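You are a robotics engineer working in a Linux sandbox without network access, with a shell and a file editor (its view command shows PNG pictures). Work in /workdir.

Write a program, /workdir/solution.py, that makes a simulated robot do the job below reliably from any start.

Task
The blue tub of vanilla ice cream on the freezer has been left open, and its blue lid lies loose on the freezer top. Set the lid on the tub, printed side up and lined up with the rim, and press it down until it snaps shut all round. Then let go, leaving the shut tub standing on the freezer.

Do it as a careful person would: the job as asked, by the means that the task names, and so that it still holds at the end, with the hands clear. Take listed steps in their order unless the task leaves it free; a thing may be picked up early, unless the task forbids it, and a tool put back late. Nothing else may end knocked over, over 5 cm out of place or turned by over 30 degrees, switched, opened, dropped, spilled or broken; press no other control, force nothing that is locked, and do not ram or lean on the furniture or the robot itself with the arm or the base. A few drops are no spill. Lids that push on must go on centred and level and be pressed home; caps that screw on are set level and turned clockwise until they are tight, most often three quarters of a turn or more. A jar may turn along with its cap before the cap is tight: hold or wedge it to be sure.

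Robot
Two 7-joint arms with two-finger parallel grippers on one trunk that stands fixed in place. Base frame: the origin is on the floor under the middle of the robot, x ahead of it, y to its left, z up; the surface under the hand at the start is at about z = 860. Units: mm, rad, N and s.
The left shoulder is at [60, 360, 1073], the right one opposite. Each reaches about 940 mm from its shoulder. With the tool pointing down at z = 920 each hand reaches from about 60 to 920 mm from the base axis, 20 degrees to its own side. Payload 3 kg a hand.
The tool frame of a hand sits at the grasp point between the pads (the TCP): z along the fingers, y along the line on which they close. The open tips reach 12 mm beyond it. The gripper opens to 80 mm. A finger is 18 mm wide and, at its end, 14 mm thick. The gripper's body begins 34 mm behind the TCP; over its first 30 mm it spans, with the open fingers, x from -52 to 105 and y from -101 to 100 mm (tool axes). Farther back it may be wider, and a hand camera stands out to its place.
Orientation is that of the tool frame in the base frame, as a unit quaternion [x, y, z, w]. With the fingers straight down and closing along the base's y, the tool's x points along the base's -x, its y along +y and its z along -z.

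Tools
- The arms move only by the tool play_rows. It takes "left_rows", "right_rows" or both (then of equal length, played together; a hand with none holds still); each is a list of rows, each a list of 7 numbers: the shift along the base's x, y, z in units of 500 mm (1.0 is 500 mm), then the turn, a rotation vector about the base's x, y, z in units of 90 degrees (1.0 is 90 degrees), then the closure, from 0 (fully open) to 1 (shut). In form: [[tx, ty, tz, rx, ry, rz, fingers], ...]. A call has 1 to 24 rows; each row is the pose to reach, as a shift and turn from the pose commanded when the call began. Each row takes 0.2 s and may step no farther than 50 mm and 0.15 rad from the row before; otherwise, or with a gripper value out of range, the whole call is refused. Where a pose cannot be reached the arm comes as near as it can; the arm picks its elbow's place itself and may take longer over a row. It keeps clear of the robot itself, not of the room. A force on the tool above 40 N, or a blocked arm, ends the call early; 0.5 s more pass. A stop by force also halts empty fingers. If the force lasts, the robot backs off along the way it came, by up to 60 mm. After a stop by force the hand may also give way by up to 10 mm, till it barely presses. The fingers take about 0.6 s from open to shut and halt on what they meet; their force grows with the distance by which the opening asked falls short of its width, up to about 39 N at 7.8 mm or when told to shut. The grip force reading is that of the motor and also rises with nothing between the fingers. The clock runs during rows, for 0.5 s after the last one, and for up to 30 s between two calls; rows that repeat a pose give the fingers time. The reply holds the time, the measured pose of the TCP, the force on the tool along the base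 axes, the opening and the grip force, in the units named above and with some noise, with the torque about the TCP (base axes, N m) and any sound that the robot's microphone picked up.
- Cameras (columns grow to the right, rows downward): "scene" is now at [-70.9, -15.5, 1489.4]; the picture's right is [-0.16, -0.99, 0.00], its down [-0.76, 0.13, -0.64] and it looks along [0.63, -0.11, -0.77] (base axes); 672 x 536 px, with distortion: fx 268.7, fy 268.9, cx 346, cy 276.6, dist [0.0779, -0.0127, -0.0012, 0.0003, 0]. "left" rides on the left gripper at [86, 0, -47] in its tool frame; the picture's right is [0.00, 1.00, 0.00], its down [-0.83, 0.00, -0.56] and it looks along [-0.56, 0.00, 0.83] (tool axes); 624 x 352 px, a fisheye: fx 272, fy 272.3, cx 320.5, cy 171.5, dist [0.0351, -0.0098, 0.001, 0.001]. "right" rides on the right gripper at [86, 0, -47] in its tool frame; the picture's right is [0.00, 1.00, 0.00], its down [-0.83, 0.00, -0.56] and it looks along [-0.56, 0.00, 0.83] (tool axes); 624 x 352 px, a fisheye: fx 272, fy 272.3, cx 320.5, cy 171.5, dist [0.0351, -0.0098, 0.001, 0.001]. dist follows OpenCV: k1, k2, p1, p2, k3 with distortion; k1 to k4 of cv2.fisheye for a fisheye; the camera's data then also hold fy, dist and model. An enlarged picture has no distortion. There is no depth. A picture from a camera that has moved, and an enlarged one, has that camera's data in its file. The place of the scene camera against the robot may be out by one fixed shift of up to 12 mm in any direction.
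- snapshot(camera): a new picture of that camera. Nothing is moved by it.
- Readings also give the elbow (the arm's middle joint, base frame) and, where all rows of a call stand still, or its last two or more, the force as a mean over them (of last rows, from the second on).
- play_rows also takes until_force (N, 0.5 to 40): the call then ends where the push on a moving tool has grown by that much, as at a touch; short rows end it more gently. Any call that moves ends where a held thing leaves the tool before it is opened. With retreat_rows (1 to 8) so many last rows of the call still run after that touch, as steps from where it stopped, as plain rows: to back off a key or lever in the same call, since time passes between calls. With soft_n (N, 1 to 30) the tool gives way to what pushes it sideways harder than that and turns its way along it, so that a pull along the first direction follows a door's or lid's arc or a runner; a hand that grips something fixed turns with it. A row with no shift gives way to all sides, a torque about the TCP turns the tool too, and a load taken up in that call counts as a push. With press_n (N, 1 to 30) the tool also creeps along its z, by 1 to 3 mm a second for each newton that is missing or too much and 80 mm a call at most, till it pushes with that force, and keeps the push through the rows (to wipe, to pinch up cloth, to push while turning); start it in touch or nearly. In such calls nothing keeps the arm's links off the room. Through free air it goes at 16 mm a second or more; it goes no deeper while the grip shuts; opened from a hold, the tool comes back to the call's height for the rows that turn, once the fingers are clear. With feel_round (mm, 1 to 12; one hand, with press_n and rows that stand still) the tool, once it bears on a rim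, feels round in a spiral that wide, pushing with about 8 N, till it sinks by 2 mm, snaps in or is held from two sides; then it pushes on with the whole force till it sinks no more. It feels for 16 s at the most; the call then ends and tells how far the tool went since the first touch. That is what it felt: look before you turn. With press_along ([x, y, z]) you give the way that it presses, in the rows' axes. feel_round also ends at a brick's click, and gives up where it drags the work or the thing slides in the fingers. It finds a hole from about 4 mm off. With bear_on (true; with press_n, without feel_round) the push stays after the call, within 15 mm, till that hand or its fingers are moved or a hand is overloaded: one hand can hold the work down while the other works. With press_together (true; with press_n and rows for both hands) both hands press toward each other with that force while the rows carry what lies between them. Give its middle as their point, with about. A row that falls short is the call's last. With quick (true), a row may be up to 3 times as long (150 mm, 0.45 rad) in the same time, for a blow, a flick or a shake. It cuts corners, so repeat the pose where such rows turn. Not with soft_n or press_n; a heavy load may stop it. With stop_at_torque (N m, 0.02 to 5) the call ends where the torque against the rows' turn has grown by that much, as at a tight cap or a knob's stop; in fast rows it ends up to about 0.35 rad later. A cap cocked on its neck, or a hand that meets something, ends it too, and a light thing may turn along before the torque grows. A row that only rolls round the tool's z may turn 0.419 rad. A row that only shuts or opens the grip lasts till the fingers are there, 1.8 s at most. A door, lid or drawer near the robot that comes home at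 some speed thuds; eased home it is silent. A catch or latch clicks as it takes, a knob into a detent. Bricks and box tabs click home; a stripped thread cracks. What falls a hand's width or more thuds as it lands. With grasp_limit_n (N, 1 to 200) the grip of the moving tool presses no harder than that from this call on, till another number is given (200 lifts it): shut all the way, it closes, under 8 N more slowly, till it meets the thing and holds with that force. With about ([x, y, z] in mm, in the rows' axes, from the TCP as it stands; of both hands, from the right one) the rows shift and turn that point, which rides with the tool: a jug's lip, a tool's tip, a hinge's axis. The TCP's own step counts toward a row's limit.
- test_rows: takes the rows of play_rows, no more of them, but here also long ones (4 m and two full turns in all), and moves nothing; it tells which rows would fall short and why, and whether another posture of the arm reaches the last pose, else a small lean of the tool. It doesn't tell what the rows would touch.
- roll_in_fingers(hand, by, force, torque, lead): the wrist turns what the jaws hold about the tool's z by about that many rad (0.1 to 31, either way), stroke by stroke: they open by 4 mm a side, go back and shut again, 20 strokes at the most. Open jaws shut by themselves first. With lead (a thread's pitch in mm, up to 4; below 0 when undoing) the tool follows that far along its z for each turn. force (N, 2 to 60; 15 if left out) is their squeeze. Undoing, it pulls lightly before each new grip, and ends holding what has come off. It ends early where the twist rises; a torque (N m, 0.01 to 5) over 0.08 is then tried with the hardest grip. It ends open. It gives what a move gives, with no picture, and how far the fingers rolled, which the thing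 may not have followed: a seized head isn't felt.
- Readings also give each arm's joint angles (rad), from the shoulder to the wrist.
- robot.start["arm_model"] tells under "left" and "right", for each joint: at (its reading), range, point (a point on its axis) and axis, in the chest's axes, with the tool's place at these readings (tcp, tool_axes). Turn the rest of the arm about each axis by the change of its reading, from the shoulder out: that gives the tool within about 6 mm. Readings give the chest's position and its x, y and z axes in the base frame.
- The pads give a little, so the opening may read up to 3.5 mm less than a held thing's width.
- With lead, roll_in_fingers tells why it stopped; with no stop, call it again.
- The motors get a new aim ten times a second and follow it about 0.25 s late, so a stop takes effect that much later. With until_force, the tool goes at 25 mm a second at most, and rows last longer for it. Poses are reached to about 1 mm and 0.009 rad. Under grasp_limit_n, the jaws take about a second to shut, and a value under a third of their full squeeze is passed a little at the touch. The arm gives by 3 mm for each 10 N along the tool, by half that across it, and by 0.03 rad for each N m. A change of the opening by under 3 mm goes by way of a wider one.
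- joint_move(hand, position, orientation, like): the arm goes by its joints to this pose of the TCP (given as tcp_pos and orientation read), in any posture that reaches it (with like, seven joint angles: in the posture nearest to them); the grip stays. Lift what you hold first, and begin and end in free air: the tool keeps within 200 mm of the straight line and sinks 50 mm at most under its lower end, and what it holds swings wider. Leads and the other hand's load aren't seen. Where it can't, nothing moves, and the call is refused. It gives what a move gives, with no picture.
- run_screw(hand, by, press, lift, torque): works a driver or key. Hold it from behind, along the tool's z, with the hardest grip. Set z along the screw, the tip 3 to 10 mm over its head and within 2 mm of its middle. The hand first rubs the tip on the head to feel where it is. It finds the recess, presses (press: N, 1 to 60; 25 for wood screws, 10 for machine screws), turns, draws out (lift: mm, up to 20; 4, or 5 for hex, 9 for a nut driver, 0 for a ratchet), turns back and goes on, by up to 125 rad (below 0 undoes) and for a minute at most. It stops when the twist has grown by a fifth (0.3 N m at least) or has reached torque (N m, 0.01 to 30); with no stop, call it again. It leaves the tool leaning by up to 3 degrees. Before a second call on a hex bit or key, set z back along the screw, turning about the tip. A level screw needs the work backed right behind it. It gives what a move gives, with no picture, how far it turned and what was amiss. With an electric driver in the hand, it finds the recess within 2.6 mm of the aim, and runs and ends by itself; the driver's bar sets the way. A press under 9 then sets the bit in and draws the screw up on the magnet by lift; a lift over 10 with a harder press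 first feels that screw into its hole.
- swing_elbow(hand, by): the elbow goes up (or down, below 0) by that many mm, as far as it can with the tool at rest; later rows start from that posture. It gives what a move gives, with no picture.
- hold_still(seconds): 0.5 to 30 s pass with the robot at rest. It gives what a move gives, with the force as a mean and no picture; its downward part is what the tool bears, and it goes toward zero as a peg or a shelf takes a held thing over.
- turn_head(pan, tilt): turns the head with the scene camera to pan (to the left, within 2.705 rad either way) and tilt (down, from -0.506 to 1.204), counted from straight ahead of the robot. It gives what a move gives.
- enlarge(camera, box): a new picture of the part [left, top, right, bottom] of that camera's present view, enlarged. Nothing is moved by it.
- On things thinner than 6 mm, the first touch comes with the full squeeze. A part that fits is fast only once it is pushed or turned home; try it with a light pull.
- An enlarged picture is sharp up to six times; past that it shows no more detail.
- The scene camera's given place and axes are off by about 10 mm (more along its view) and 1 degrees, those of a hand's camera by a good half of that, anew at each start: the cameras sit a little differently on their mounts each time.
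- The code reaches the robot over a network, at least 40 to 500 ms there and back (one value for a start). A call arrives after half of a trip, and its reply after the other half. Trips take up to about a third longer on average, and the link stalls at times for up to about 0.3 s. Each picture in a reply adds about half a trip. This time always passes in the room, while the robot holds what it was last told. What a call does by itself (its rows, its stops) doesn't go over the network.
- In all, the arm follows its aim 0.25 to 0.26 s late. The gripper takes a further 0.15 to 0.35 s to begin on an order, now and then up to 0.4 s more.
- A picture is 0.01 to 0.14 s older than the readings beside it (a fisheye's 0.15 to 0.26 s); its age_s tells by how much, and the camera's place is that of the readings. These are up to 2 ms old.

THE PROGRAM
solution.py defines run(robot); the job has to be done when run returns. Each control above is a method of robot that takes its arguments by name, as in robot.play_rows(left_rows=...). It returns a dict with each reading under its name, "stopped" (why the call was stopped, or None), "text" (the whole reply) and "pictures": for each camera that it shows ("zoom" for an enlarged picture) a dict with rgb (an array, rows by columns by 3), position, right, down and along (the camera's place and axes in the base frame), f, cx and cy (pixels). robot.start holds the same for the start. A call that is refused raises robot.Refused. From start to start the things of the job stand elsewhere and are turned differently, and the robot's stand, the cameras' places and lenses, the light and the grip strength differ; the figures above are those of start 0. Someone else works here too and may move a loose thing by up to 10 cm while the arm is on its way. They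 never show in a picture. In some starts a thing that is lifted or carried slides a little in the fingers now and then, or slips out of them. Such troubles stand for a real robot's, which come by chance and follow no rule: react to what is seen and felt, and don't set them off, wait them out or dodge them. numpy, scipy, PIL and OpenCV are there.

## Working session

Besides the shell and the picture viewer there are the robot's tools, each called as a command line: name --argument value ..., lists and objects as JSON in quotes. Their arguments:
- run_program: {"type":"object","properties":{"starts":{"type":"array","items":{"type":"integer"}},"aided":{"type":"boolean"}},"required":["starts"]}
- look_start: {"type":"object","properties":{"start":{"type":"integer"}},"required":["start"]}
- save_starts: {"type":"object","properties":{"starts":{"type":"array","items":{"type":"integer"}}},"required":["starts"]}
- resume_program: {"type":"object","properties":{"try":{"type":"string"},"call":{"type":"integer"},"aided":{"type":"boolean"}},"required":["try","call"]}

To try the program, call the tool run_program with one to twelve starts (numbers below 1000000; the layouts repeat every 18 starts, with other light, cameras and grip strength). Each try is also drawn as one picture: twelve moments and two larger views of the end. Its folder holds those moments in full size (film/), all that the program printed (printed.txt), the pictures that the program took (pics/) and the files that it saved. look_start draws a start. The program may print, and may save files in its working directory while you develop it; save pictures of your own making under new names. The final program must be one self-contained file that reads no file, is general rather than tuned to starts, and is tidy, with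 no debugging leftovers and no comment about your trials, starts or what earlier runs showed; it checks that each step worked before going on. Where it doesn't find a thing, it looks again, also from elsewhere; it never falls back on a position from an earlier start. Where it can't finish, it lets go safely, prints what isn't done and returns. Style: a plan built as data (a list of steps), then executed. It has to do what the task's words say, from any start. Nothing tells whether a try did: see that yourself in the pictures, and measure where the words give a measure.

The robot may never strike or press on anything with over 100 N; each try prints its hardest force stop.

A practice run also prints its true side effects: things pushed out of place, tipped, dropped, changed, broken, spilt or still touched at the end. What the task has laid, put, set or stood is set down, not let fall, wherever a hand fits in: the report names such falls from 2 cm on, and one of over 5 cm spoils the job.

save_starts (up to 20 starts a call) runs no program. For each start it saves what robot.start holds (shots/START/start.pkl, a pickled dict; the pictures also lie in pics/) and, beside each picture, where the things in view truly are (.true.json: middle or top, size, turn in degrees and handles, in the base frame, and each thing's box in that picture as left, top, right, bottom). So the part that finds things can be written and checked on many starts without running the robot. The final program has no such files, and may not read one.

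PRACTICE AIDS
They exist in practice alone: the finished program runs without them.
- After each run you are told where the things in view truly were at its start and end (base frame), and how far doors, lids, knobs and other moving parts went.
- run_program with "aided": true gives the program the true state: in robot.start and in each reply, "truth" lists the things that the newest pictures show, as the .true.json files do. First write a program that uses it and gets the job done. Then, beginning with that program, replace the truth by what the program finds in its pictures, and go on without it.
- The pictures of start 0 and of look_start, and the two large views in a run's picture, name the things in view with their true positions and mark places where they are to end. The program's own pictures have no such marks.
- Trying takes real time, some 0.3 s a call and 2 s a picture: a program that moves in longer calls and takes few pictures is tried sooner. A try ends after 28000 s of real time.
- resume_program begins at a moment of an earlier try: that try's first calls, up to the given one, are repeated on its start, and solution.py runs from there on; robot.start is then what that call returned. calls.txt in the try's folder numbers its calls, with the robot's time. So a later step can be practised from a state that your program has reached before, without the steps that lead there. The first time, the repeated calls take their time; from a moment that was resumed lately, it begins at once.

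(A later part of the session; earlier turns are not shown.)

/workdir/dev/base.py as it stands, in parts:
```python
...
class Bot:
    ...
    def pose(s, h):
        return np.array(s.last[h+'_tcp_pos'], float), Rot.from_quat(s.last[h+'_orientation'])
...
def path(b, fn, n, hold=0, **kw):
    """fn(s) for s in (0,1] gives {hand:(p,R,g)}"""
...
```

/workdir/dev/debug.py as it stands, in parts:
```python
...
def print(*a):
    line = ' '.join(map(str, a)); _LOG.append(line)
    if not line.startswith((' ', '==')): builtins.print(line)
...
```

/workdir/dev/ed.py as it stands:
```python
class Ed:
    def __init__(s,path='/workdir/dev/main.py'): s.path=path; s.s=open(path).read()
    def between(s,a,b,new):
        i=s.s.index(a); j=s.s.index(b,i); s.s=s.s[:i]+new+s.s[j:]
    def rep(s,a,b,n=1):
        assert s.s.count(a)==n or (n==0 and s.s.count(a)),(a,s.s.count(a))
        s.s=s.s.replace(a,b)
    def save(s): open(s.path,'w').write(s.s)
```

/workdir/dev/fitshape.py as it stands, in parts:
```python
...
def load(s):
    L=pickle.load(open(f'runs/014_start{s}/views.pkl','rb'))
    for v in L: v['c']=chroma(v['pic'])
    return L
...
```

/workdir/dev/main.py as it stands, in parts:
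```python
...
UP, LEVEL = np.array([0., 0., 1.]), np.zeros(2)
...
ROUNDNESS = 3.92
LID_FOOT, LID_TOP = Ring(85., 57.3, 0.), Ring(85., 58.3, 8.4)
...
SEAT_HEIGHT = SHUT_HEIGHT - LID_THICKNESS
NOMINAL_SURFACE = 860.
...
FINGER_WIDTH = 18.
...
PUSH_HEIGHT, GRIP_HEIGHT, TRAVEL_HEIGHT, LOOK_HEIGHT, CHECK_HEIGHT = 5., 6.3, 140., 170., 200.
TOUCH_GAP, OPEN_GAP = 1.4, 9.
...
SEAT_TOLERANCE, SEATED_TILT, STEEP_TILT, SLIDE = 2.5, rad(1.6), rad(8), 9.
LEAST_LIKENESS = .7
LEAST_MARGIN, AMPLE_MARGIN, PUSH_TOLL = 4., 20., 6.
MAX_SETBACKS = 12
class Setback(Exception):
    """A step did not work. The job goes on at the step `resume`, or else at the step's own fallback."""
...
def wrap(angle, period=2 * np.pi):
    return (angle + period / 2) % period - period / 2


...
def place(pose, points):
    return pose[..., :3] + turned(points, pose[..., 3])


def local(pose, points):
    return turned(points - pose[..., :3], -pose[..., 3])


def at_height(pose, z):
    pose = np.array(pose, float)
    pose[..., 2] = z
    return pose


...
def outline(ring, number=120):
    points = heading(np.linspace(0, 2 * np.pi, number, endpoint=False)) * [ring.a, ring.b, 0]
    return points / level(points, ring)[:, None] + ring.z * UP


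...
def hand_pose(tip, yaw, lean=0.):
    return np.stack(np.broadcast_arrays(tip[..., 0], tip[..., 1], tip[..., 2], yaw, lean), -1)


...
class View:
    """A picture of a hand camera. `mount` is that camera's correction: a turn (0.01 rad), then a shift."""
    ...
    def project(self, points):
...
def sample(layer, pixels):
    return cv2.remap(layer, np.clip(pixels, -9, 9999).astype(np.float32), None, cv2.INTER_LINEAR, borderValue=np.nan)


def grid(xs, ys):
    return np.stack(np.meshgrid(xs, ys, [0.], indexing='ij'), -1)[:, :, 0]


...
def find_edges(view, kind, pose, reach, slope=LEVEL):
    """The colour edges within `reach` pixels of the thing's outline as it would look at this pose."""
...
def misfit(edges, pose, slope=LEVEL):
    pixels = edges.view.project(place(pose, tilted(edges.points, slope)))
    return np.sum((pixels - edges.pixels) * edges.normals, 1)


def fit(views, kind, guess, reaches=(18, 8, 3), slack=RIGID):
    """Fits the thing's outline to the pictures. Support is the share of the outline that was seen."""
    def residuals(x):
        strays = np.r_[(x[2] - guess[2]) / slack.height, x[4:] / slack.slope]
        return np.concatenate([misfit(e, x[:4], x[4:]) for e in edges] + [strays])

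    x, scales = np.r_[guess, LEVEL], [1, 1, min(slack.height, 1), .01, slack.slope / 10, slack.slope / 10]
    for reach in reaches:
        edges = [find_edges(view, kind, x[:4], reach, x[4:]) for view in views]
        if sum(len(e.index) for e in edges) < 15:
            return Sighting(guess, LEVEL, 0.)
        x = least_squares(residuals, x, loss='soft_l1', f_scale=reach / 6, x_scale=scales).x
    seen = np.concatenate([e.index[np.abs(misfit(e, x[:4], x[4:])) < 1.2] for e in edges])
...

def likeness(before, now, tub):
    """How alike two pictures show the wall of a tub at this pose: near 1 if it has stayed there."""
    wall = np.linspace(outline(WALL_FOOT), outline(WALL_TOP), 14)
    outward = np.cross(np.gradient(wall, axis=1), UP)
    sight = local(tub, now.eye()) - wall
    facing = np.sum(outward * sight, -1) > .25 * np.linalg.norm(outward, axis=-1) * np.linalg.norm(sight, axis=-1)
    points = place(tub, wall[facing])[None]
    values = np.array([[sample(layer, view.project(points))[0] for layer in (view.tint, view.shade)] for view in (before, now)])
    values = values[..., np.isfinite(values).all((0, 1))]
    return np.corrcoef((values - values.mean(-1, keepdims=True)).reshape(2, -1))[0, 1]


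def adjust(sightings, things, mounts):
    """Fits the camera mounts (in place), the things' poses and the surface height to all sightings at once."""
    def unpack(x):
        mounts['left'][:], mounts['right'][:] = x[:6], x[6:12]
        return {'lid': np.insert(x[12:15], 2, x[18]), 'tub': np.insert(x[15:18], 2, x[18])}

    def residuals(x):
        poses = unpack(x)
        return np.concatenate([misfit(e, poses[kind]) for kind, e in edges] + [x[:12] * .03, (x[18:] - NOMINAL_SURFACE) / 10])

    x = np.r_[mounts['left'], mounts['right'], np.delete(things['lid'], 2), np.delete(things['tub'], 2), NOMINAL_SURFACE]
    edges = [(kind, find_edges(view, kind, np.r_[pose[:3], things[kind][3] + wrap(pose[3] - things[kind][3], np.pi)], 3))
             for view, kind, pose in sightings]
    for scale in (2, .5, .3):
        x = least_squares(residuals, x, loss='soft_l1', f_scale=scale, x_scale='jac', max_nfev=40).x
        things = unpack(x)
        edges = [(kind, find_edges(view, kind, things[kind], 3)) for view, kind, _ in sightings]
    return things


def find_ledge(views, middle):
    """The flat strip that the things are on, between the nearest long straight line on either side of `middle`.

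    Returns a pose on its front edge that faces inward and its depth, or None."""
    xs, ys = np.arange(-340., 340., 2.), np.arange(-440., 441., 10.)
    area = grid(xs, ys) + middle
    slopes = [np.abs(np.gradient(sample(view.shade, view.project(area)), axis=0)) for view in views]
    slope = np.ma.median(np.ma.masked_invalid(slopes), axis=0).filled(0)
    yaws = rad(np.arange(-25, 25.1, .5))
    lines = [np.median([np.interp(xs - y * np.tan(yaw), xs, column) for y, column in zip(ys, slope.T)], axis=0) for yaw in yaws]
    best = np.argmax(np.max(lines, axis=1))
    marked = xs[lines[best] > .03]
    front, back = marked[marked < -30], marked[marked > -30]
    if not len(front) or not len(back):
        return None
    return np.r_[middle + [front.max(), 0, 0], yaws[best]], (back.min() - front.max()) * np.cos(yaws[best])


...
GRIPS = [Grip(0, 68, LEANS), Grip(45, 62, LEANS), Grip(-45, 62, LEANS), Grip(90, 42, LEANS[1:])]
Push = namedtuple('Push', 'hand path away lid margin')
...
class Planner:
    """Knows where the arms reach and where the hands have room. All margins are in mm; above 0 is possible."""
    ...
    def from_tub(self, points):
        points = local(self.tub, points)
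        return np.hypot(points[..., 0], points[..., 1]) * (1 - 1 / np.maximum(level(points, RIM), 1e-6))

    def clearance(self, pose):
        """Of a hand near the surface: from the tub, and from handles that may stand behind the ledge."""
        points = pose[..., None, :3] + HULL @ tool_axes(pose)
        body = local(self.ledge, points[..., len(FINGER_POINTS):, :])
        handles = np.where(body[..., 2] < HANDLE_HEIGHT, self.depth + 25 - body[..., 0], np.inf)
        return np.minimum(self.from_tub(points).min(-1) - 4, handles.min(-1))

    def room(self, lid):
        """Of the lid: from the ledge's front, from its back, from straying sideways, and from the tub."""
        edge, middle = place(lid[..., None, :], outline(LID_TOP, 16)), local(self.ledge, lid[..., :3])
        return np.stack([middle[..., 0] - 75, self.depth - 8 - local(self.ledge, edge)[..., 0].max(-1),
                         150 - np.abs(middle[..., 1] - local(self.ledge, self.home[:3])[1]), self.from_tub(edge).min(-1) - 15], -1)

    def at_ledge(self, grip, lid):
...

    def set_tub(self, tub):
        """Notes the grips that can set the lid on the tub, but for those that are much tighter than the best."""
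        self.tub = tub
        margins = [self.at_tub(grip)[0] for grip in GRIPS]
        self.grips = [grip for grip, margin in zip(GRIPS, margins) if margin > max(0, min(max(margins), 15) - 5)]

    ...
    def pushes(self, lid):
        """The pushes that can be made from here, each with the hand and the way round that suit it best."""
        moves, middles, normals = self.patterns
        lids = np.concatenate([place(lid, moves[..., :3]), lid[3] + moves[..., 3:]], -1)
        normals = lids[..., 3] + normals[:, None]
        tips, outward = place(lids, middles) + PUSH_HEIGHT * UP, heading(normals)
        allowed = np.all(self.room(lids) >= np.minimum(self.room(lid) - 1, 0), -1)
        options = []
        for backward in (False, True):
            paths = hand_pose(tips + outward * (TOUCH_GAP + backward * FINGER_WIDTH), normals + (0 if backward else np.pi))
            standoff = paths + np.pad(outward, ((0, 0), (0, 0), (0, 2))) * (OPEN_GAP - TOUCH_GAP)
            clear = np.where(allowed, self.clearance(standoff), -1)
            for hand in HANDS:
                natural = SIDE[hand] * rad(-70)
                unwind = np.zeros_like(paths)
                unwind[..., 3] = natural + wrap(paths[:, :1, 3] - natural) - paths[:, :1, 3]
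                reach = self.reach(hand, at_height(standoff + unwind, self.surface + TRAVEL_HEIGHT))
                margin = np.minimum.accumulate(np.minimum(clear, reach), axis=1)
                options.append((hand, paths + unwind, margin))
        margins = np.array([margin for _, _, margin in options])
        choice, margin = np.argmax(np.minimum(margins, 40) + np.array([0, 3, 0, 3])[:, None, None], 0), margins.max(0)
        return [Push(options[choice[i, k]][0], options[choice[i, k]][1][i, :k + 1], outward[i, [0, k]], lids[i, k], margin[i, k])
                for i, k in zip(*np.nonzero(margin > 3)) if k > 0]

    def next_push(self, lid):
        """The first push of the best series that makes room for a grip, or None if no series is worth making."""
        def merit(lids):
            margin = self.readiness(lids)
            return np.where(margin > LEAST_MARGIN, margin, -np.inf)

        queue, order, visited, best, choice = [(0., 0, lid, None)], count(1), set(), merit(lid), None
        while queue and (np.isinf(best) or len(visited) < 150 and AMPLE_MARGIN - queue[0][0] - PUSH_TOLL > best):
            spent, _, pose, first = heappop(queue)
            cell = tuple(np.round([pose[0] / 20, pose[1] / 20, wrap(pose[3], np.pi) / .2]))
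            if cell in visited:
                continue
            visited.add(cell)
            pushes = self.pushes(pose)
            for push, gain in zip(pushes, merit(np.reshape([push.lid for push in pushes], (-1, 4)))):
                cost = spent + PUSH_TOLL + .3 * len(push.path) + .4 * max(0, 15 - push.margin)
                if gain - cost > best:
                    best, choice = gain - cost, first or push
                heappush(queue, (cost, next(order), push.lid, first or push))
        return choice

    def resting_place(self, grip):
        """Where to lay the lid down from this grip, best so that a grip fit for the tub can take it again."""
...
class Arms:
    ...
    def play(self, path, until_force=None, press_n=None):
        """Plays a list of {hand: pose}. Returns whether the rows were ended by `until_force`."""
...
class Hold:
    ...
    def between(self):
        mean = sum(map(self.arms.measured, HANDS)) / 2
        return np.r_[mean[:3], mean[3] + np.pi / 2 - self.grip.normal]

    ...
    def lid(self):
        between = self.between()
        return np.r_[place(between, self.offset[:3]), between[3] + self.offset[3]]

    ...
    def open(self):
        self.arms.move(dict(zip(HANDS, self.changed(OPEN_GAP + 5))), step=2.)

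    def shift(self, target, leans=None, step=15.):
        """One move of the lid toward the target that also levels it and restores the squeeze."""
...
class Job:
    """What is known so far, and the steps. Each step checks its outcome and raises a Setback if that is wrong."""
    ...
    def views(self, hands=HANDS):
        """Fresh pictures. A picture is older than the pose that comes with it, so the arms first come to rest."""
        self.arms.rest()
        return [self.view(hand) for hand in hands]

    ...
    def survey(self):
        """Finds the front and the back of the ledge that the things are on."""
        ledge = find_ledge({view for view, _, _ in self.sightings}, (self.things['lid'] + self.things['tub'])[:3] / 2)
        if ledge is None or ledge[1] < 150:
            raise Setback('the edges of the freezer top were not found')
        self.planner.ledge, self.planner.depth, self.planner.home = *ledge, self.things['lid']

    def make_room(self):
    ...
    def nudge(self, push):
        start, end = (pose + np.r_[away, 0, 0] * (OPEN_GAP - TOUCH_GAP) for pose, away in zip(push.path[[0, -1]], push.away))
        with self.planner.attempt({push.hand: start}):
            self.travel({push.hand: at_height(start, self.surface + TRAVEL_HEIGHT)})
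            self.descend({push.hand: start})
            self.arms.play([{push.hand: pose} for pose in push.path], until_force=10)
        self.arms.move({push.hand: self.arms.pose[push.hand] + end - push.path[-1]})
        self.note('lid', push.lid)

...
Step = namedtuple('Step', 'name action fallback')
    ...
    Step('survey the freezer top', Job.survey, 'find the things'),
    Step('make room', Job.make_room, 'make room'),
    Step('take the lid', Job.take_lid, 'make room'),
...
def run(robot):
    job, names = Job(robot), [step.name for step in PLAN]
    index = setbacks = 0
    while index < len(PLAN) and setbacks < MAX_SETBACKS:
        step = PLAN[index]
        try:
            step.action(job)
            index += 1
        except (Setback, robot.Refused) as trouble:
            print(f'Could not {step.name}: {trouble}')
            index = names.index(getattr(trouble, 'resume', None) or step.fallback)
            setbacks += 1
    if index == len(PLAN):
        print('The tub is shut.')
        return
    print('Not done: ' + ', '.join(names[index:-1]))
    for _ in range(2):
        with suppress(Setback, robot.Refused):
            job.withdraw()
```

View /workdir/runs/039_start4/film.png

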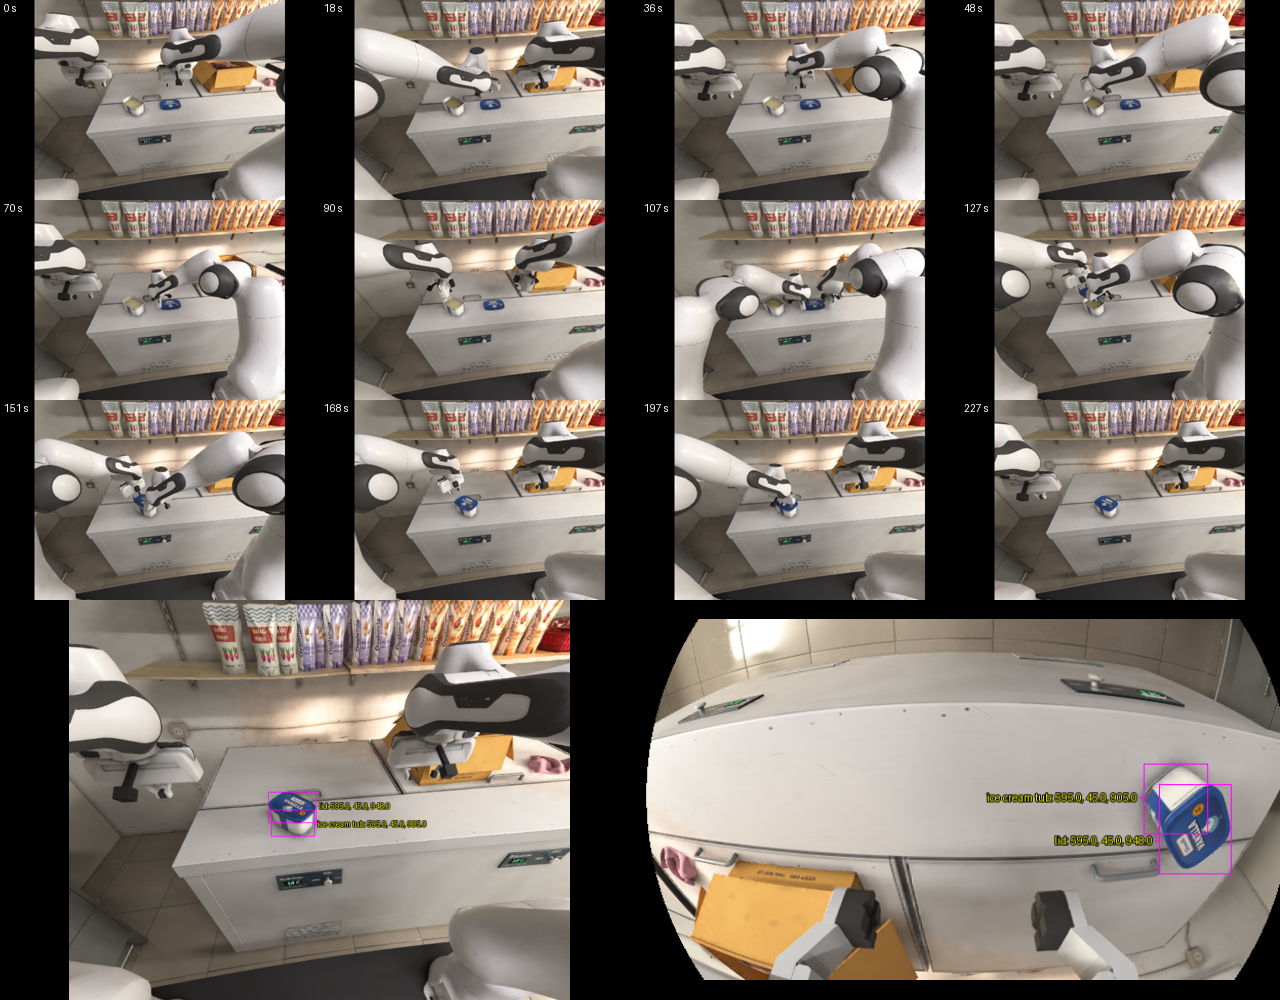

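```bash
cd /workdir && cp dev/main.py dev/main_v3.py && awk 'length>120{print FILENAME":"NR": "length": "$0}' dev/main.py | cut -d: -f2-; python3 - <<'E'
import ast,re,collections
src=open('dev/main.py').read(); t=ast.parse(src)
words=collections.Counter(re.findall(r'[A-Za-z_]\w*',src))
names=set()
for n in ast.walk(t):
    if isinstance(n,(ast.FunctionDef,ast.ClassDef)): names.add(n.name)
    elif isinstance(n,ast.Name) and isinstance(n.ctx,ast.Store): names.add(n.id)
    elif isinstance(n,ast.Attribute) and isinstance(n.ctx,ast.Store): names.add(n.attr)
    elif isinstance(n,ast.alias): names.add(n.asname or n.name)
    elif isinstance(n,ast.arg): names.add(n.arg)
print([n for n in names if words[n]<2])
for f in ast.walk(t):
    if isinstance(f,ast.FunctionDef):
        st={n.id for n in ast.walk(f) if isinstance(n,ast.Name) and isinstance(n.ctx,ast.Store)}|{a.arg for a in f.args.args}
        ld={n.id for n in ast.walk(f) if isinstance(n,ast.Name) and isinstance(n.ctx,ast.Load)}
        if st-ld-{'_','self'}: print(f.name,st-ld-{'_','self'})
E
```

```text
121: 123:     return (np.abs(points[..., 0] / ring.a) ** ROUNDNESS + np.abs(points[..., 1] / ring.b) ** ROUNDNESS) ** (1 / ROUNDNESS)
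323: 128:     values = np.array([[sample(layer, view.project(points))[0] for layer in (view.tint, view.shade)] for view in (before, now)])
336: 126:         return np.concatenate([misfit(e, poses[kind]) for kind, e in edges] + [x[:12] * .03, (x[18:] - NOMINAL_SURFACE) / 10])
338: 121:     x = np.r_[mounts['left'], mounts['right'], np.delete(things['lid'], 2), np.delete(things['tub'], 2), NOMINAL_SURFACE]
339: 121:     edges = [(kind, find_edges(view, kind, np.r_[pose[:3], things[kind][3] + wrap(pose[3] - things[kind][3], np.pi)], 3))
357: 128:     lines = [np.median([np.interp(xs - y * np.tan(yaw), xs, column) for y, column in zip(ys, slope.T)], axis=0) for yaw in yaws]
406: 132:         margins += [np.linalg.norm((pose - bad) * [1, 1, 0, 180, 180], axis=-1) - 15 for which, bad in self.failed if which == hand]
433: 131:                          150 - np.abs(middle[..., 1] - local(self.ledge, self.home[:3])[1]), self.from_tub(edge).min(-1) - 15], -1)
440: 134:             margins += [self.clearance(pose), self.reach(hand, pose), self.reach(hand, at_height(pose, self.surface + TRAVEL_HEIGHT))]
448: 123:             reach = np.minimum(*(self.reach(hand, at_height(poses, self.surface + z)) for z in (SEAT_HEIGHT, LOOK_HEIGHT)))
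483: 123:             paths = hand_pose(tips + outward * (TOUCH_GAP + backward * FINGER_WIDTH), normals + (0 if backward else np.pi))
495: 129:         return [Push(options[choice[i, k]][0], options[choice[i, k]][1][i, :k + 1], outward[i, [0, k]], lids[i, k], margin[i, k])
521: 139:         spots = place(self.ledge, grid(np.arange(80, self.depth - 60, 15), local(self.ledge, self.home[:3])[1] + np.arange(-140, 141, 20)))
582: 126:         rows = int(max(np.ceil(max(np.linalg.norm(way[:3]) / step, np.abs(way[3:]).sum() / .11, 1)) for way in ways.values()))
613: 126:         """Goes to poses high up, by way of height z. Two hands set out from their parking places; an idle one stays there."""
646: 122:         """The torque that arises where only one fingertip of each hand bears. The lid would then roll out of the hold."""
706: 128:             self.shift(start + share * (target - start), None if leans is None else first_leans + share * (leans - first_leans))
836: 126:             for kind, turn, lean, distance, sideways in ((own, 0, 0, 225, -90), (own, -20, -10, 260, 0), (own, 0, 5, 225, 90),
888: 125:         start, end = (pose + np.r_[away, 0, 0] * (OPEN_GAP - TOUCH_GAP) for pose, away in zip(push.path[[0, -1]], push.away))
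955: 127:         if not all(likeness(before, now, self.things['tub']) > LEAST_LIKENESS for before, now in zip(earlier, self.tub_views)):
987: 121:             self.arms.play([{hand: self.arms.pose[hand] + way * uphill} for way in np.linspace(0, SLIDE, 10)], press_n=4)
['run']
```

```bash
cd /workdir && cat > dev/e3.py <<'E'
import sys; sys.path.insert(0,'dev')
from ed import Ed
e=Ed()
e.rep("""    return (np.abs(points[..., 0] / ring.a) ** ROUNDNESS + np.abs(points[..., 1] / ring.b) ** ROUNDNESS) ** (1 / ROUNDNESS)
""","""    return np.sum(np.abs(points[..., :2] / [ring.a, ring.b]) ** ROUNDNESS, -1) ** (1 / ROUNDNESS)
""")
e.rep("""    values = np.array([[sample(layer, view.project(points))[0] for layer in (view.tint, view.shade)] for view in (before, now)])
""","""    values = np.array([[sample(layer, view.project(points))[0] for layer in (view.tint, view.shade)]
                       for view in (before, now)])
""")
e.rep('''def likeness(before''','''def printed_share(view, lid):
    """The share of the lid's upper face that is not blue."""
    face = place(lid, grid(np.arange(-60, 61, 3), np.arange(-36, 37, 3)) + LID_TOP.z * UP)
    return np.mean(sample(view.tint, view.project(face)) > -.3)


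def likeness(before''')
e.between("    def residuals(x):\n        poses = unpack(x)","    for scale in (2, .5, .3):",'''    def residuals(x):
        poses, priors = unpack(x), [x[:12] * .03, (x[18:] - NOMINAL_SURFACE) / 10]
        return np.concatenate([misfit(e, poses[kind]) for kind, e in edges] + priors)

    def same_way_round(pose, other):
        return np.r_[pose[:3], other[3] + wrap(pose[3] - other[3], np.pi)]

    x = np.r_[mounts['left'], mounts['right'], things['lid'][[0, 1, 3]], things['tub'][[0, 1, 3]], NOMINAL_SURFACE]
    edges = [(kind, find_edges(view, kind, same_way_round(pose, things[kind]), 3)) for view, kind, pose in sightings]
''')
e.rep("""    lines = [np.median([np.interp(xs - y * np.tan(yaw), xs, column) for y, column in zip(ys, slope.T)], axis=0) for yaw in yaws]
""","""    lines = [np.median([np.interp(xs - y * np.tan(yaw), xs, column) for y, column in zip(ys, contrast.T)], axis=0)
             for yaw in yaws]
""")
e.rep("    slopes = [np.abs(np.gradient(","    contrasts = [np.abs(np.gradient(")
e.rep("    slope = np.ma.median(np.ma.masked_invalid(slopes), axis=0).filled(0)","    contrast = np.ma.median(np.ma.masked_invalid(contrasts), axis=0).filled(0)")
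e.rep("""        margins += [np.linalg.norm((pose - bad) * [1, 1, 0, 180, 180], axis=-1) - 15 for which, bad in self.failed if which == hand]
""","""        margins += [np.linalg.norm((pose - failed) * [1, 1, 0, 180, 180], axis=-1) - 15
                    for which, failed in self.failed if which == hand]
""")
e.rep("""        edge, middle = place(lid[..., None, :], outline(LID_TOP, 16)), local(self.ledge, lid[..., :3])
        return np.stack([middle[..., 0] - 75, self.depth - 8 - local(self.ledge, edge)[..., 0].max(-1),
                         150 - np.abs(middle[..., 1] - local(self.ledge, self.home[:3])[1]), self.from_tub(edge).min(-1) - 15], -1)
""","""        edge, middle = place(lid[..., None, :], outline(LID_TOP, 16)), local(self.ledge, lid[..., :3])
        return np.stack([middle[..., 0] - 75, self.depth - 8 - local(self.ledge, edge)[..., 0].max(-1),
                         150 - np.abs(middle[..., 1] - self.home), self.from_tub(edge).min(-1) - 15], -1)
""")
e.rep("""            margins += [self.clearance(pose), self.reach(hand, pose), self.reach(hand, at_height(pose, self.surface + TRAVEL_HEIGHT))]
""","""            raised = at_height(pose, self.surface + TRAVEL_HEIGHT)
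            margins += [self.clearance(pose), self.reach(hand, pose), self.reach(hand, raised)]
""")
e.rep("""            reach = np.minimum(*(self.reach(hand, at_height(poses, self.surface + z)) for z in (SEAT_HEIGHT, LOOK_HEIGHT)))
""","""            low, high = (at_height(poses, self.surface + z) for z in (SEAT_HEIGHT, LOOK_HEIGHT))
            reach = np.minimum(self.reach(hand, low), self.reach(hand, high))
""")
e.rep("""        for backward in (False, True):
            paths = hand_pose(tips + outward * (TOUCH_GAP + backward * FINGER_WIDTH), normals + (0 if backward else np.pi))
""","""        for gap, facing in ((TOUCH_GAP, np.pi), (TOUCH_GAP + FINGER_WIDTH, 0)):
            paths = hand_pose(tips + outward * gap, normals + facing)
""")
e.between("        margins = np.array([margin for _, _, margin in options])","    def next_push(","""        hands, paths, margins = zip(*options)
        choice = np.argmax(np.minimum(margins, 40) + np.array([0, 3, 0, 3])[:, None, None], 0)
        margin = np.max(margins, 0)
        return [Push(hands[choice[i, k]], paths[choice[i, k]][i, :k + 1], outward[i, [0, k]], lids[i, k], margin[i, k])
                for i, k in zip(*np.nonzero(margin > 3)) if k > 0]

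""")
e.rep("""        spots = place(self.ledge, grid(np.arange(80, self.depth - 60, 15), local(self.ledge, self.home[:3])[1] + np.arange(-140, 141, 20)))
""","""        spots = place(self.ledge, grid(np.arange(80, self.depth - 60, 15), self.home + np.arange(-140, 141, 20)))
""")
e.rep("""    def set_tub(self, tub):""",'''    def set_ledge(self, ledge, depth, lid):
        """Notes the ledge, and the place along it that the lid is to stay near."""
        self.ledge, self.depth, self.home = ledge, depth, local(ledge, lid[:3])[1]

    def set_tub(self, tub):''')
e.rep("        self.planner.ledge, self.planner.depth, self.planner.home = *ledge, self.things['lid']\n","""        self.planner.set_ledge(*ledge, self.things['lid'])

    def check_print(self):
        shares = [printed_share(view, self.things['lid']) for view, kind, _ in self.sightings if kind == 'lid']
        if np.median(shares) < LEAST_PRINT:
            raise Setback('the lid shows no print')
""")
e.rep("LEAST_LIKENESS = .7\n","LEAST_LIKENESS, LEAST_PRINT = .7, .04\n")
e.rep("""    Step('make room', Job""","""    Step('see that the lid is printed side up', Job.check_print, 'find the things'),
    Step('make room', Job""")
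e.rep("""        rows = int(max(np.ceil(max(np.linalg.norm(way[:3]) / step, np.abs(way[3:]).sum() / .11, 1)) for way in ways.values()))
""","""        needs = [max(np.linalg.norm(way[:3]) / step, np.abs(way[3:]).sum() / .11, 1) for way in ways.values()]
        rows = int(np.ceil(max(needs)))
""")
e.rep('"""Goes to poses high up, by way of height z. Two hands set out from their parking places; an idle one stays there."""','"""Goes to poses high up, by way of height z. Two hands set out from where they park; an idle one parks."""')
e.rep('"""The torque that arises where only one fingertip of each hand bears. The lid would then roll out of the hold."""','"""The torque that arises where only one fingertip of each hand bears, so that the lid may roll out."""')
e.rep("""            self.shift(start + share * (target - start), None if leans is None else first_leans + share * (leans - first_leans))
""","""            self.shift(start + share * (target - start),
                       None if leans is None else first_leans + share * (leans - first_leans))
""")
e.rep("""            for kind, turn, lean, distance, sideways in ((own, 0, 0, 225, -90), (own, -20, -10, 260, 0), (own, 0, 5, 225, 90),
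                                                         (other, 35, 20, 280, 0), (own, 90, 18, 230, 0)):
""","""            looks = ((own, 0, 0, 225, -90), (own, -20, -10, 260, 0), (own, 0, 5, 225, 90),
                     (other, 35, 20, 280, 0), (own, 90, 18, 230, 0))
            for kind, turn, lean, distance, sideways in looks:
""")
e.rep("""        start, end = (pose + np.r_[away, 0, 0] * (OPEN_GAP - TOUCH_GAP) for pose, away in zip(push.path[[0, -1]], push.away))
""","""        before, after = np.pad(push.away, ((0, 0), (0, 2))) * (OPEN_GAP - TOUCH_GAP)
        start = push.path[0] + before
""")
e.rep("self.arms.pose[push.hand] + end - push.path[-1]}","self.arms.pose[push.hand] + after}")
e.rep("""        if not all(likeness(before, now, self.things['tub']) > LEAST_LIKENESS for before, now in zip(earlier, self.tub_views)):
""","""        if not all(likeness(*pair, self.things['tub']) > LEAST_LIKENESS for pair in zip(earlier, self.tub_views)):
""")
e.rep("""            self.arms.play([{hand: self.arms.pose[hand] + way * uphill} for way in np.linspace(0, SLIDE, 10)], press_n=4)
""","""            path = self.arms.pose[hand] + np.linspace(0, SLIDE * uphill, 10)
            self.arms.play([{hand: pose} for pose in path], press_n=4)
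""")
e.rep("    print('Not done: ' + ', '.join(names[index:-1]))\n","    print('Not done: ' + ', '.join(names[index:-1] or names[index:]))\n")
e.save()
E
python3 dev/e3.py && awk 'length>120{print NR": "length": "$0}' dev/main.py; cat > dev/t_x.py <<'E'
import sys,glob,pickle,time
sys.path.insert(0,'dev')
import main, main_v3
from main import *
np.set_printoptions(suppress=True,linewidth=200)
out=[]
runs={r.split('_')[1]:r for r in sorted(glob.glob('runs/02*')+glob.glob('runs/03*'))}
for run in runs.values():
    try: V=pickle.load(open(run+'/views.pkl','rb'))
    except Exception as e: continue
    C=[v for v in V if not v['mount'].any()][-10:]; M={v['hand']:v['mount'] for v in V}
    out.append(np.median([printed_share(View(C[i]['picture'],M[C[i]['hand']]),C[i]['lid']) for i in (3,5,6,7,9)]))
print(np.sort(out).round(2))
for n in (1,5,9,12):
    start=pickle.load(open(f'shots/{n}/start.pkl','rb')); res=[]
    V=pickle.load(open(runs[{1:'start1',5:'start5',9:'start9',12:'start30'}[n]]+'/views.pkl','rb')); lid,tub=V[3]['lid'],V[3]['tub']
    ledge=np.array([lid[0]-190,0,860,0.])
    for m in (main,main_v3):
        p=m.Planner(start); p.set_tub(tub)
        if m is main: p.set_ledge(ledge,265,lid)
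        else: p.ledge,p.depth,p.home=ledge,265,lid
        r=p.next_push(lid); res.append((r and (r.hand,r.lid.round(2).tolist(),r.path[0].round(2).tolist()),p.resting_place(m.GRIPS[1]).round(1).tolist()))
    print(res[0]==res[1],res[0])
E
python3 dev/t_x.py
```

```text
[0.3  0.33 0.34 0.34 0.36 0.36 0.36 0.36 0.36 0.36 0.36 0.36 0.36 0.37 0.37 0.38 0.38 0.38 0.38 0.38 0.38 0.38 0.38 0.38 0.38 0.39 0.39 0.39 0.39 0.39]
True (('right', [595.78, -162.8, 860.0, -1.57], [759.44, -150.12, 865.0, 3.14, 0.0]), [590.0, -290.0, 860.0, 0.7])
True (('right', [586.76, -184.19, 860.0, -0.98], [777.44, -150.12, 865.0, 0.0, 0.0]), [590.0, -190.0, 860.0, 0.2])
True (('right', [725.21, -133.15, 860.0, -1.72], [799.77, -227.32, 865.0, -0.79, 0.0]), [640.0, -150.0, 860.0, 1.4])Traceback (most recent call last):
  File "/workdir/dev/t_x.py", line 16, in <module>
    V=pickle.load(open(runs[{1:'start1',5:'start5',9:'start9',12:'start30'}[n]]+'/views.pkl','rb')); lid,tub=V[3]['lid'],V[3]['tub']
                  ~~~~^^^^^^^^^^^^^^^^^^^^^^^^^^^^^^^^^^^^^^^^^^^^^^^^^^^^^^^^^^^^^^^^^^^^^^^^^^^^
FileNotFoundError: [Errno 2] No such file or directory: 'runs/029_start30/views.pkl'
```

```bash
cd /workdir && cp dev/main.py solution.py && python3 -c "import solution" && md5sum solution.py
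```

```text
7978f5f91ede3033636895367f55d1df  solution.py
```

run_program --starts '[108,109,110,111,112,113,114,115,116]'

```text
start 108: the program ran to its end; ended at 211 s after 119 calls; force stops 0; side effects: none; picture: runs/040_start108/film.png
truly, at the start (base frame, mm): ice cream tub middle [694.0, 72.0, 905.0], turned -94.0 degrees; lid middle [700.0, -150.0, 865.0], turned -90.0 degrees; left carton flap middle [974.0, -498.0, 1020.0], turned to 234.1 degrees (shut 0.0, open 190.0)
truly, at the end (base frame, mm): ice cream tub middle [693.0, 73.0, 905.0], turned -93.0 degrees; lid middle [693.0, 73.0, 949.0], turned -93.0 degrees
truly, parts that move: left carton flap turns from 0 (shut) to 190 (open) degrees: 234.1 at the start, 234.1 to 234.1 on the way, 234.1 at the end; left chest thermostat dial turns from 0 (shut) to 180 (open) degrees: 90 at the start, 90 to 90 on the way, 90 at the end; left freezer lid turns from 0 (shut) to 56 (open) degrees: -0 at the start, -0 to -0 on the way, -0 at the end
The tub is shut.

start 109: the program ran to its end; ended at 320 s after 159 calls; force stops 0; side effects: none; picture: runs/040_start109/film.png
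truly, at the start (base frame, mm): ice cream tub middle [674.0, 21.0, 905.0], turned 12.0 degrees; lid middle [700.0, -150.0, 865.0], turned -90.0 degrees
truly, at the end (base frame, mm): ice cream tub middle [673.0, 18.0, 905.0], turned 12.0 degrees; lid middle [673.0, 18.0, 949.0], turned -166.0 degrees
truly, parts that move: left chest thermostat dial turns from 0 (shut) to 180 (open) degrees: 90 at the start, 90 to 90 on the way, 90 at the end; left freezer lid turns from 0 (shut) to 56 (open) degrees: -0 at the start, -0 to -0 on the way, -0 at the end; left carton flap turns from 0 (shut) to 190 (open) degrees: 234.1 at the start, 234.1 to 234.1 on the way, 234.1 at the end; front carton flap turns from 0 (shut) to 190 (open) degrees: 255.9 at the start, 255.9 to 255.9 on the way, 255.9 at the end
The tub is shut.

start 110: the program ran to its end; ended at 202 s after 115 calls; force stops 0; side effects: none; picture: runs/040_start110/film.png
truly, at the start (base frame, mm): ice cream tub middle [597.0, 94.0, 905.0], turned 63.0 degrees; lid middle [650.0, -200.0, 865.0], turned -90.0 degrees; left carton flap middle [924.0, -548.0, 1020.0], turned to 234.1 degrees (shut 0.0, open 190.0)
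truly, at the end (base frame, mm): ice cream tub middle [598.0, 93.0, 905.0], turned 63.0 degrees; lid middle [598.0, 93.0, 949.0], turned -117.0 degrees
truly, parts that move: left carton flap turns from 0 (shut) to 190 (open) degrees: 234.1 at the start, 234.1 to 234.1 on the way, 234.1 at the end; left chest thermostat dial turns from 0 (shut) to 180 (open) degrees: 90 at the start, 90 to 90 on the way, 90 at the end; left freezer lid turns from 0 (shut) to 56 (open) degrees: -0 at the start, -0 to -0 on the way, -0 at the end
The tub is shut.

start 111: the program ran to its end; ended at 193 s after 111 calls; force stops 0; side effects: none; picture: runs/040_start111/film.png
truly, at the start (base frame, mm): ice cream tub middle [692.0, 168.0, 905.0], turned 68.0 degrees; lid middle [700.0, -150.0, 865.0], turned -90.0 degrees
truly, at the end (base frame, mm): ice cream tub middle [693.0, 167.0, 905.0], turned 68.0 degrees; lid middle [693.0, 167.0, 949.0], turned -112.0 degrees
truly, parts that move: left chest thermostat dial turns from 0 (shut) to 180 (open) degrees: 90 at the start, 90 to 90 on the way, 90 at the end; left freezer lid turns from 0 (shut) to 56 (open) degrees: -0 at the start, -0 to -0 on the way, -0 at the end; left carton flap turns from 0 (shut) to 190 (open) degrees: 234.1 at the start, 234.1 to 234.1 on the way, 234.1 at the end
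The tub is shut.

start 112: the program ran to its end; ended at 239 s after 137 calls; force stops 0; side effects: none; picture: runs/040_start112/film.png
truly, at the start (base frame, mm): ice cream tub middle [623.0, 139.0, 905.0], turned 45.0 degrees; lid middle [650.0, -150.0, 865.0], turned -90.0 degrees; left carton flap middle [924.0, -498.0, 1020.0], turned to 234.1 degrees (shut 0.0, open 190.0)
truly, at the end (base frame, mm): ice cream tub middle [582.0, 198.0, 905.0], turned 47.0 degrees; lid middle [582.0, 198.0, 949.0], turned -134.0 degrees
truly, parts that move: left carton flap turns from 0 (shut) to 190 (open) degrees: 234.1 at the start, 234.1 to 234.1 on the way, 234.1 at the end; left chest thermostat dial turns from 0 (shut) to 180 (open) degrees: 90 at the start, 90 to 90 on the way, 90 at the end; left freezer lid turns from 0 (shut) to 56 (open) degrees: -0 at the start, -0 to -0 on the way, -0 at the end; front carton flap turns from 0 (shut) to 190 (open) degrees: 255.9 at the start, 255.9 to 255.9 on the way, 255.9 at the end
Could not set the lid on the rim: the tub is no longer under the lid
The tub is shut.

start 113: the program ran to its end; ended at 235 s after 128 calls; force stops 0; side effects: none; picture: runs/040_start113/film.png
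truly, at the start (base frame, mm): ice cream tub middle [648.0, 167.0, 905.0], turned 9.0 degrees; lid middle [700.0, -150.0, 865.0], turned -90.0 degrees
truly, at the end (base frame, mm): ice cream tub middle [649.0, 166.0, 905.0], turned 9.0 degrees; lid middle [648.0, 166.0, 949.0], turned 9.0 degrees
truly, parts that move: left chest thermostat dial turns from 0 (shut) to 180 (open) degrees: 90 at the start, 90 to 90 on the way, 90 at the end; left freezer lid turns from 0 (shut) to 56 (open) degrees: -0 at the start, -0 to -0 on the way, -0 at the end; left carton flap turns from 0 (shut) to 190 (open) degrees: 234.1 at the start, 234.1 to 234.1 on the way, 234.1 at the end
The tub is shut.

start 114: the program ran to its end; ended at 224 s after 118 calls; force stops 0; side effects: none; picture: runs/040_start114/film.png
truly, at the start (base frame, mm): ice cream tub middle [667.0, 57.0, 905.0], turned 118.0 degrees; lid middle [750.0, -200.0, 865.0], turned -90.0 degrees
truly, at the end (base frame, mm): ice cream tub middle [668.0, 58.0, 905.0], turned 118.0 degrees; lid middle [668.0, 58.0, 949.0], turned -62.0 degrees
truly, parts that move: left chest thermostat dial turns from 0 (shut) to 180 (open) degrees: 90 at the start, 90 to 90 on the way, 90 at the end; left freezer lid turns from 0 (shut) to 56 (open) degrees: -0 at the start, -0 to -0 on the way, -0 at the end; left carton flap turns from 0 (shut) to 190 (open) degrees: 234.1 at the start, 234.1 to 234.1 on the way, 234.1 at the end; front carton flap turns from 0 (shut) to 190 (open) degrees: 255.9 at the start, 255.9 to 255.9 on the way, 255.9 at the end
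The tub is shut.

start 115: the program ran to its end; ended at 196 s after 117 calls; force stops 0; side effects: none; picture: runs/040_start115/film.png
truly, at the start (base frame, mm): ice cream tub middle [651.0, 215.0, 905.0], turned -143.0 degrees; lid middle [700.0, -100.0, 865.0], turned -90.0 degrees
truly, at the end (base frame, mm): ice cream tub middle [650.0, 213.0, 905.0], turned -143.0 degrees; lid middle [650.0, 213.0, 949.0], turned -142.0 degrees
truly, parts that move: left chest thermostat dial turns from 0 (shut) to 180 (open) degrees: 90 at the start, 90 to 90 on the way, 90 at the end; left freezer lid turns from 0 (shut) to 56 (open) degrees: -0 at the start, -0 to -0 on the way, -0 at the end; left carton flap turns from 0 (shut) to 190 (open) degrees: 234.1 at the start, 234.1 to 234.1 on the way, 234.1 at the end
The tub is shut.

start 116: the program ran to its end; ended at 277 s after 141 calls; force stops 0; side effects: none; picture: runs/040_start116/film.png
truly, at the start (base frame, mm): ice cream tub middle [667.0, 48.0, 905.0], turned -6.0 degrees; lid middle [700.0, -150.0, 865.0], turned -90.0 degrees
truly, at the end (base frame, mm): ice cream tub middle [668.0, 48.0, 905.0], turned -6.0 degrees; lid middle [668.0, 48.0, 949.0], turned -6.0 degrees
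truly, parts that move: left chest thermostat dial turns from 0 (shut) to 180 (open) degrees: 90 at the start, 90 to 90 on the way, 90 at the end; left freezer lid turns from 0 (shut) to 56 (open) degrees: -0 at the start, -0 to -0 on the way, -0 at the end; left carton flap turns from 0 (shut) to 190 (open) degrees: 234.1 at the start, 234.1 to 234.1 on the way, 234.1 at the end; front carton flap turns from 0 (shut) to 190 (open) degrees: 255.9 at the start, 255.9 to 255.9 on the way, 255.9 at the end
The tub is shut.
```

run_program --starts '[117,118,119,120,121,122,123,124,125]'

```text
start 117: the program ran to its end; ended at 277 s after 153 calls; force stops 0; side effects: none; picture: runs/041_start117/film.png
truly, at the start (base frame, mm): ice cream tub middle [742.0, 73.0, 905.0], turned -55.0 degrees; lid middle [750.0, -150.0, 865.0], turned -90.0 degrees
truly, at the end (base frame, mm): ice cream tub middle [741.0, 72.0, 905.0], turned -55.0 degrees; lid middle [741.0, 72.0, 949.0], turned -56.0 degrees
truly, parts that move: left chest thermostat dial turns from 0 (shut) to 180 (open) degrees: 90 at the start, 90 to 90 on the way, 90 at the end; left freezer lid turns from 0 (shut) to 56 (open) degrees: -0 at the start, -0 to -0 on the way, -0 at the end; left carton flap turns from 0 (shut) to 190 (open) degrees: 234.1 at the start, 234.1 to 234.1 on the way, 234.1 at the end
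The tub is shut.

start 118: the program ran to its end; ended at 211 s after 120 calls; force stops 0; side effects: none; picture: runs/041_start118/film.png
truly, at the start (base frame, mm): ice cream tub middle [633.0, 76.0, 905.0], turned -66.0 degrees; lid middle [650.0, -200.0, 865.0], turned -90.0 degrees
truly, at the end (base frame, mm): ice cream tub middle [633.0, 76.0, 905.0], turned -65.0 degrees; lid middle [633.0, 77.0, 949.0], turned -66.0 degrees
truly, parts that move: left chest thermostat dial turns from 0 (shut) to 180 (open) degrees: 90 at the start, 90 to 90 on the way, 90 at the end; left freezer lid turns from 0 (shut) to 56 (open) degrees: -0 at the start, -0 to -0 on the way, -0 at the end; left carton flap turns from 0 (shut) to 190 (open) degrees: 234.1 at the start, 234.1 to 234.1 on the way, 234.1 at the end
The tub is shut.

start 119: the program ran to its end; ended at 246 s after 123 calls; force stops 0; side effects: none; picture: runs/041_start119/film.png
truly, at the start (base frame, mm): ice cream tub middle [680.0, 148.0, 905.0], turned -153.0 degrees; lid middle [700.0, -150.0, 865.0], turned -90.0 degrees
truly, at the end (base frame, mm): ice cream tub middle [680.0, 146.0, 905.0], turned -153.0 degrees; lid middle [680.0, 145.0, 949.0], turned -151.0 degrees
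truly, parts that move: left chest thermostat dial turns from 0 (shut) to 180 (open) degrees: 90 at the start, 90 to 90 on the way, 90 at the end; left freezer lid turns from 0 (shut) to 56 (open) degrees: -0 at the start, -0 to -0 on the way, -0 at the end; left carton flap turns from 0 (shut) to 190 (open) degrees: 234.1 at the start, 234.1 to 234.1 on the way, 234.1 at the end
The tub is shut.

start 120: the program ran to its end; ended at 294 s after 150 calls; force stops 0; side effects: none; picture: runs/041_start120/film.png
truly, at the start (base frame, mm): ice cream tub middle [743.0, 51.0, 905.0], turned 50.0 degrees; lid middle [750.0, -200.0, 865.0], turned -90.0 degrees
truly, at the end (base frame, mm): ice cream tub middle [707.0, 86.0, 905.0], turned 45.0 degrees; lid middle [707.0, 87.0, 949.0], turned -133.0 degrees
truly, parts that move: left chest thermostat dial turns from 0 (shut) to 180 (open) degrees: 90 at the start, 90 to 90 on the way, 90 at the end; left freezer lid turns from 0 (shut) to 56 (open) degrees: -0 at the start, -0 to -0 on the way, -0 at the end; left carton flap turns from 0 (shut) to 190 (open) degrees: 234.1 at the start, 234.1 to 234.1 on the way, 234.1 at the end
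The tub is shut.

start 121: the program ran to its end; ended at 203 s after 118 calls; force stops 0; side effects: none; picture: runs/041_start121/film.png
truly, at the start (base frame, mm): ice cream tub middle [667.0, 81.0, 905.0], turned -33.0 degrees; lid middle [700.0, -150.0, 865.0], turned -90.0 degrees
truly, at the end (base frame, mm): ice cream tub middle [668.0, 81.0, 905.0], turned -33.0 degrees; lid middle [667.0, 81.0, 949.0], turned -34.0 degrees
truly, parts that move: left chest thermostat dial turns from 0 (shut) to 180 (open) degrees: 90 at the start, 90 to 90 on the way, 90 at the end; left freezer lid turns from 0 (shut) to 56 (open) degrees: -0 at the start, -0 to -0 on the way, -0 at the end; left carton flap turns from 0 (shut) to 190 (open) degrees: 234.1 at the start, 234.1 to 234.1 on the way, 234.1 at the end
The tub is shut.

start 122: the program ran to its end; ended at 203 s after 126 calls; force stops 0; side effects: none; picture: runs/041_start122/film.png
truly, at the start (base frame, mm): ice cream tub middle [709.0, 144.0, 905.0], turned 107.0 degrees; lid middle [700.0, -200.0, 865.0], turned -90.0 degrees
truly, at the end (base frame, mm): ice cream tub middle [710.0, 142.0, 905.0], turned 108.0 degrees; lid middle [710.0, 142.0, 949.0], turned -73.0 degrees
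truly, parts that move: left freezer lid turns from 0 (shut) to 56 (open) degrees: -0 at the start, -0 to -0 on the way, -0 at the end; left chest thermostat dial turns from 0 (shut) to 180 (open) degrees: 90 at the start, 90 to 90 on the way, 90 at the end; left carton flap turns from 0 (shut) to 190 (open) degrees: 234.1 at the start, 234.1 to 234.1 on the way, 234.1 at the end
The tub is shut.

start 123: the program ran to its end; ended at 226 s after 121 calls; force stops 0; side effects: none; picture: runs/041_start123/film.png
truly, at the start (base frame, mm): ice cream tub middle [668.0, 73.0, 905.0], turned -31.0 degrees; lid middle [700.0, -200.0, 865.0], turned -90.0 degrees
truly, at the end (base frame, mm): ice cream tub middle [667.0, 75.0, 905.0], turned -32.0 degrees; lid middle [667.0, 75.0, 949.0], turned -33.0 degrees
truly, parts that move: left chest thermostat dial turns from 0 (shut) to 180 (open) degrees: 90 at the start, 90 to 90 on the way, 90 at the end; left freezer lid turns from 0 (shut) to 56 (open) degrees: -0 at the start, -0 to -0 on the way, -0 at the end; left carton flap turns from 0 (shut) to 190 (open) degrees: 234.1 at the start, 234.1 to 234.1 on the way, 234.1 at the end
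The tub is shut.

start 124: the program ran to its end; ended at 210 s after 121 calls; force stops 0; side effects: none; picture: runs/041_start124/film.png
truly, at the start (base frame, mm): ice cream tub middle [699.0, 179.0, 905.0], turned 111.0 degrees; lid middle [700.0, -150.0, 865.0], turned -90.0 degrees
truly, at the end (base frame, mm): ice cream tub middle [699.0, 179.0, 905.0], turned 110.0 degrees; lid middle [699.0, 179.0, 949.0], turned -71.0 degrees
truly, parts that move: left chest thermostat dial turns from 0 (shut) to 180 (open) degrees: 90 at the start, 90 to 90 on the way, 90 at the end; left freezer lid turns from 0 (shut) to 56 (open) degrees: -0 at the start, -0 to -0 on the way, -0 at the end; left carton flap turns from 0 (shut) to 190 (open) degrees: 234.1 at the start, 234.1 to 234.1 on the way, 234.1 at the end
The tub is shut.

start 125: the program ran to its end; ended at 244 s after 133 calls; force stops 0; side effects: none; picture: runs/041_start125/film.png
truly, at the start (base frame, mm): ice cream tub middle [695.0, 101.0, 905.0], turned 142.0 degrees; lid middle [750.0, -150.0, 865.0], turned -90.0 degrees
truly, at the end (base frame, mm): ice cream tub middle [696.0, 100.0, 905.0], turned 140.0 degrees; lid middle [696.0, 101.0, 949.0], turned -41.0 degrees
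truly, parts that move: left chest thermostat dial turns from 0 (shut) to 180 (open) degrees: 90 at the start, 90 to 90 on the way, 90 at the end; left freezer lid turns from 0 (shut) to 56 (open) degrees: -0 at the start, -0 to -0 on the way, -0 at the end; left carton flap turns from 0 (shut) to 190 (open) degrees: 234.1 at the start, 234.1 to 234.1 on the way, 234.1 at the end
The tub is shut.
```

```bash
cd /workdir && cat > dev/ends.py <<'E'
import sys,glob,cv2,numpy as np
ims=[]
for run in sorted(sum((glob.glob(f'runs/{a}*') for a in sys.argv[1:]),[])):
    f=sorted(glob.glob(run+'/pics/*.png'))[-1]; im=cv2.imread(f)[:230,190:450].copy()
    cv2.putText(im,run.split('start')[1],(4,20),0,.6,(0,0,255),2); ims.append(im)
while len(ims)%6: ims.append(ims[0]*0)
cv2.imwrite('dev/ends.png',np.vstack([np.hstack(ims[i:i+6]) for i in range(0,len(ims),6)]))
E
python3 dev/ends.py 040 041
```

```text
(no output)
```

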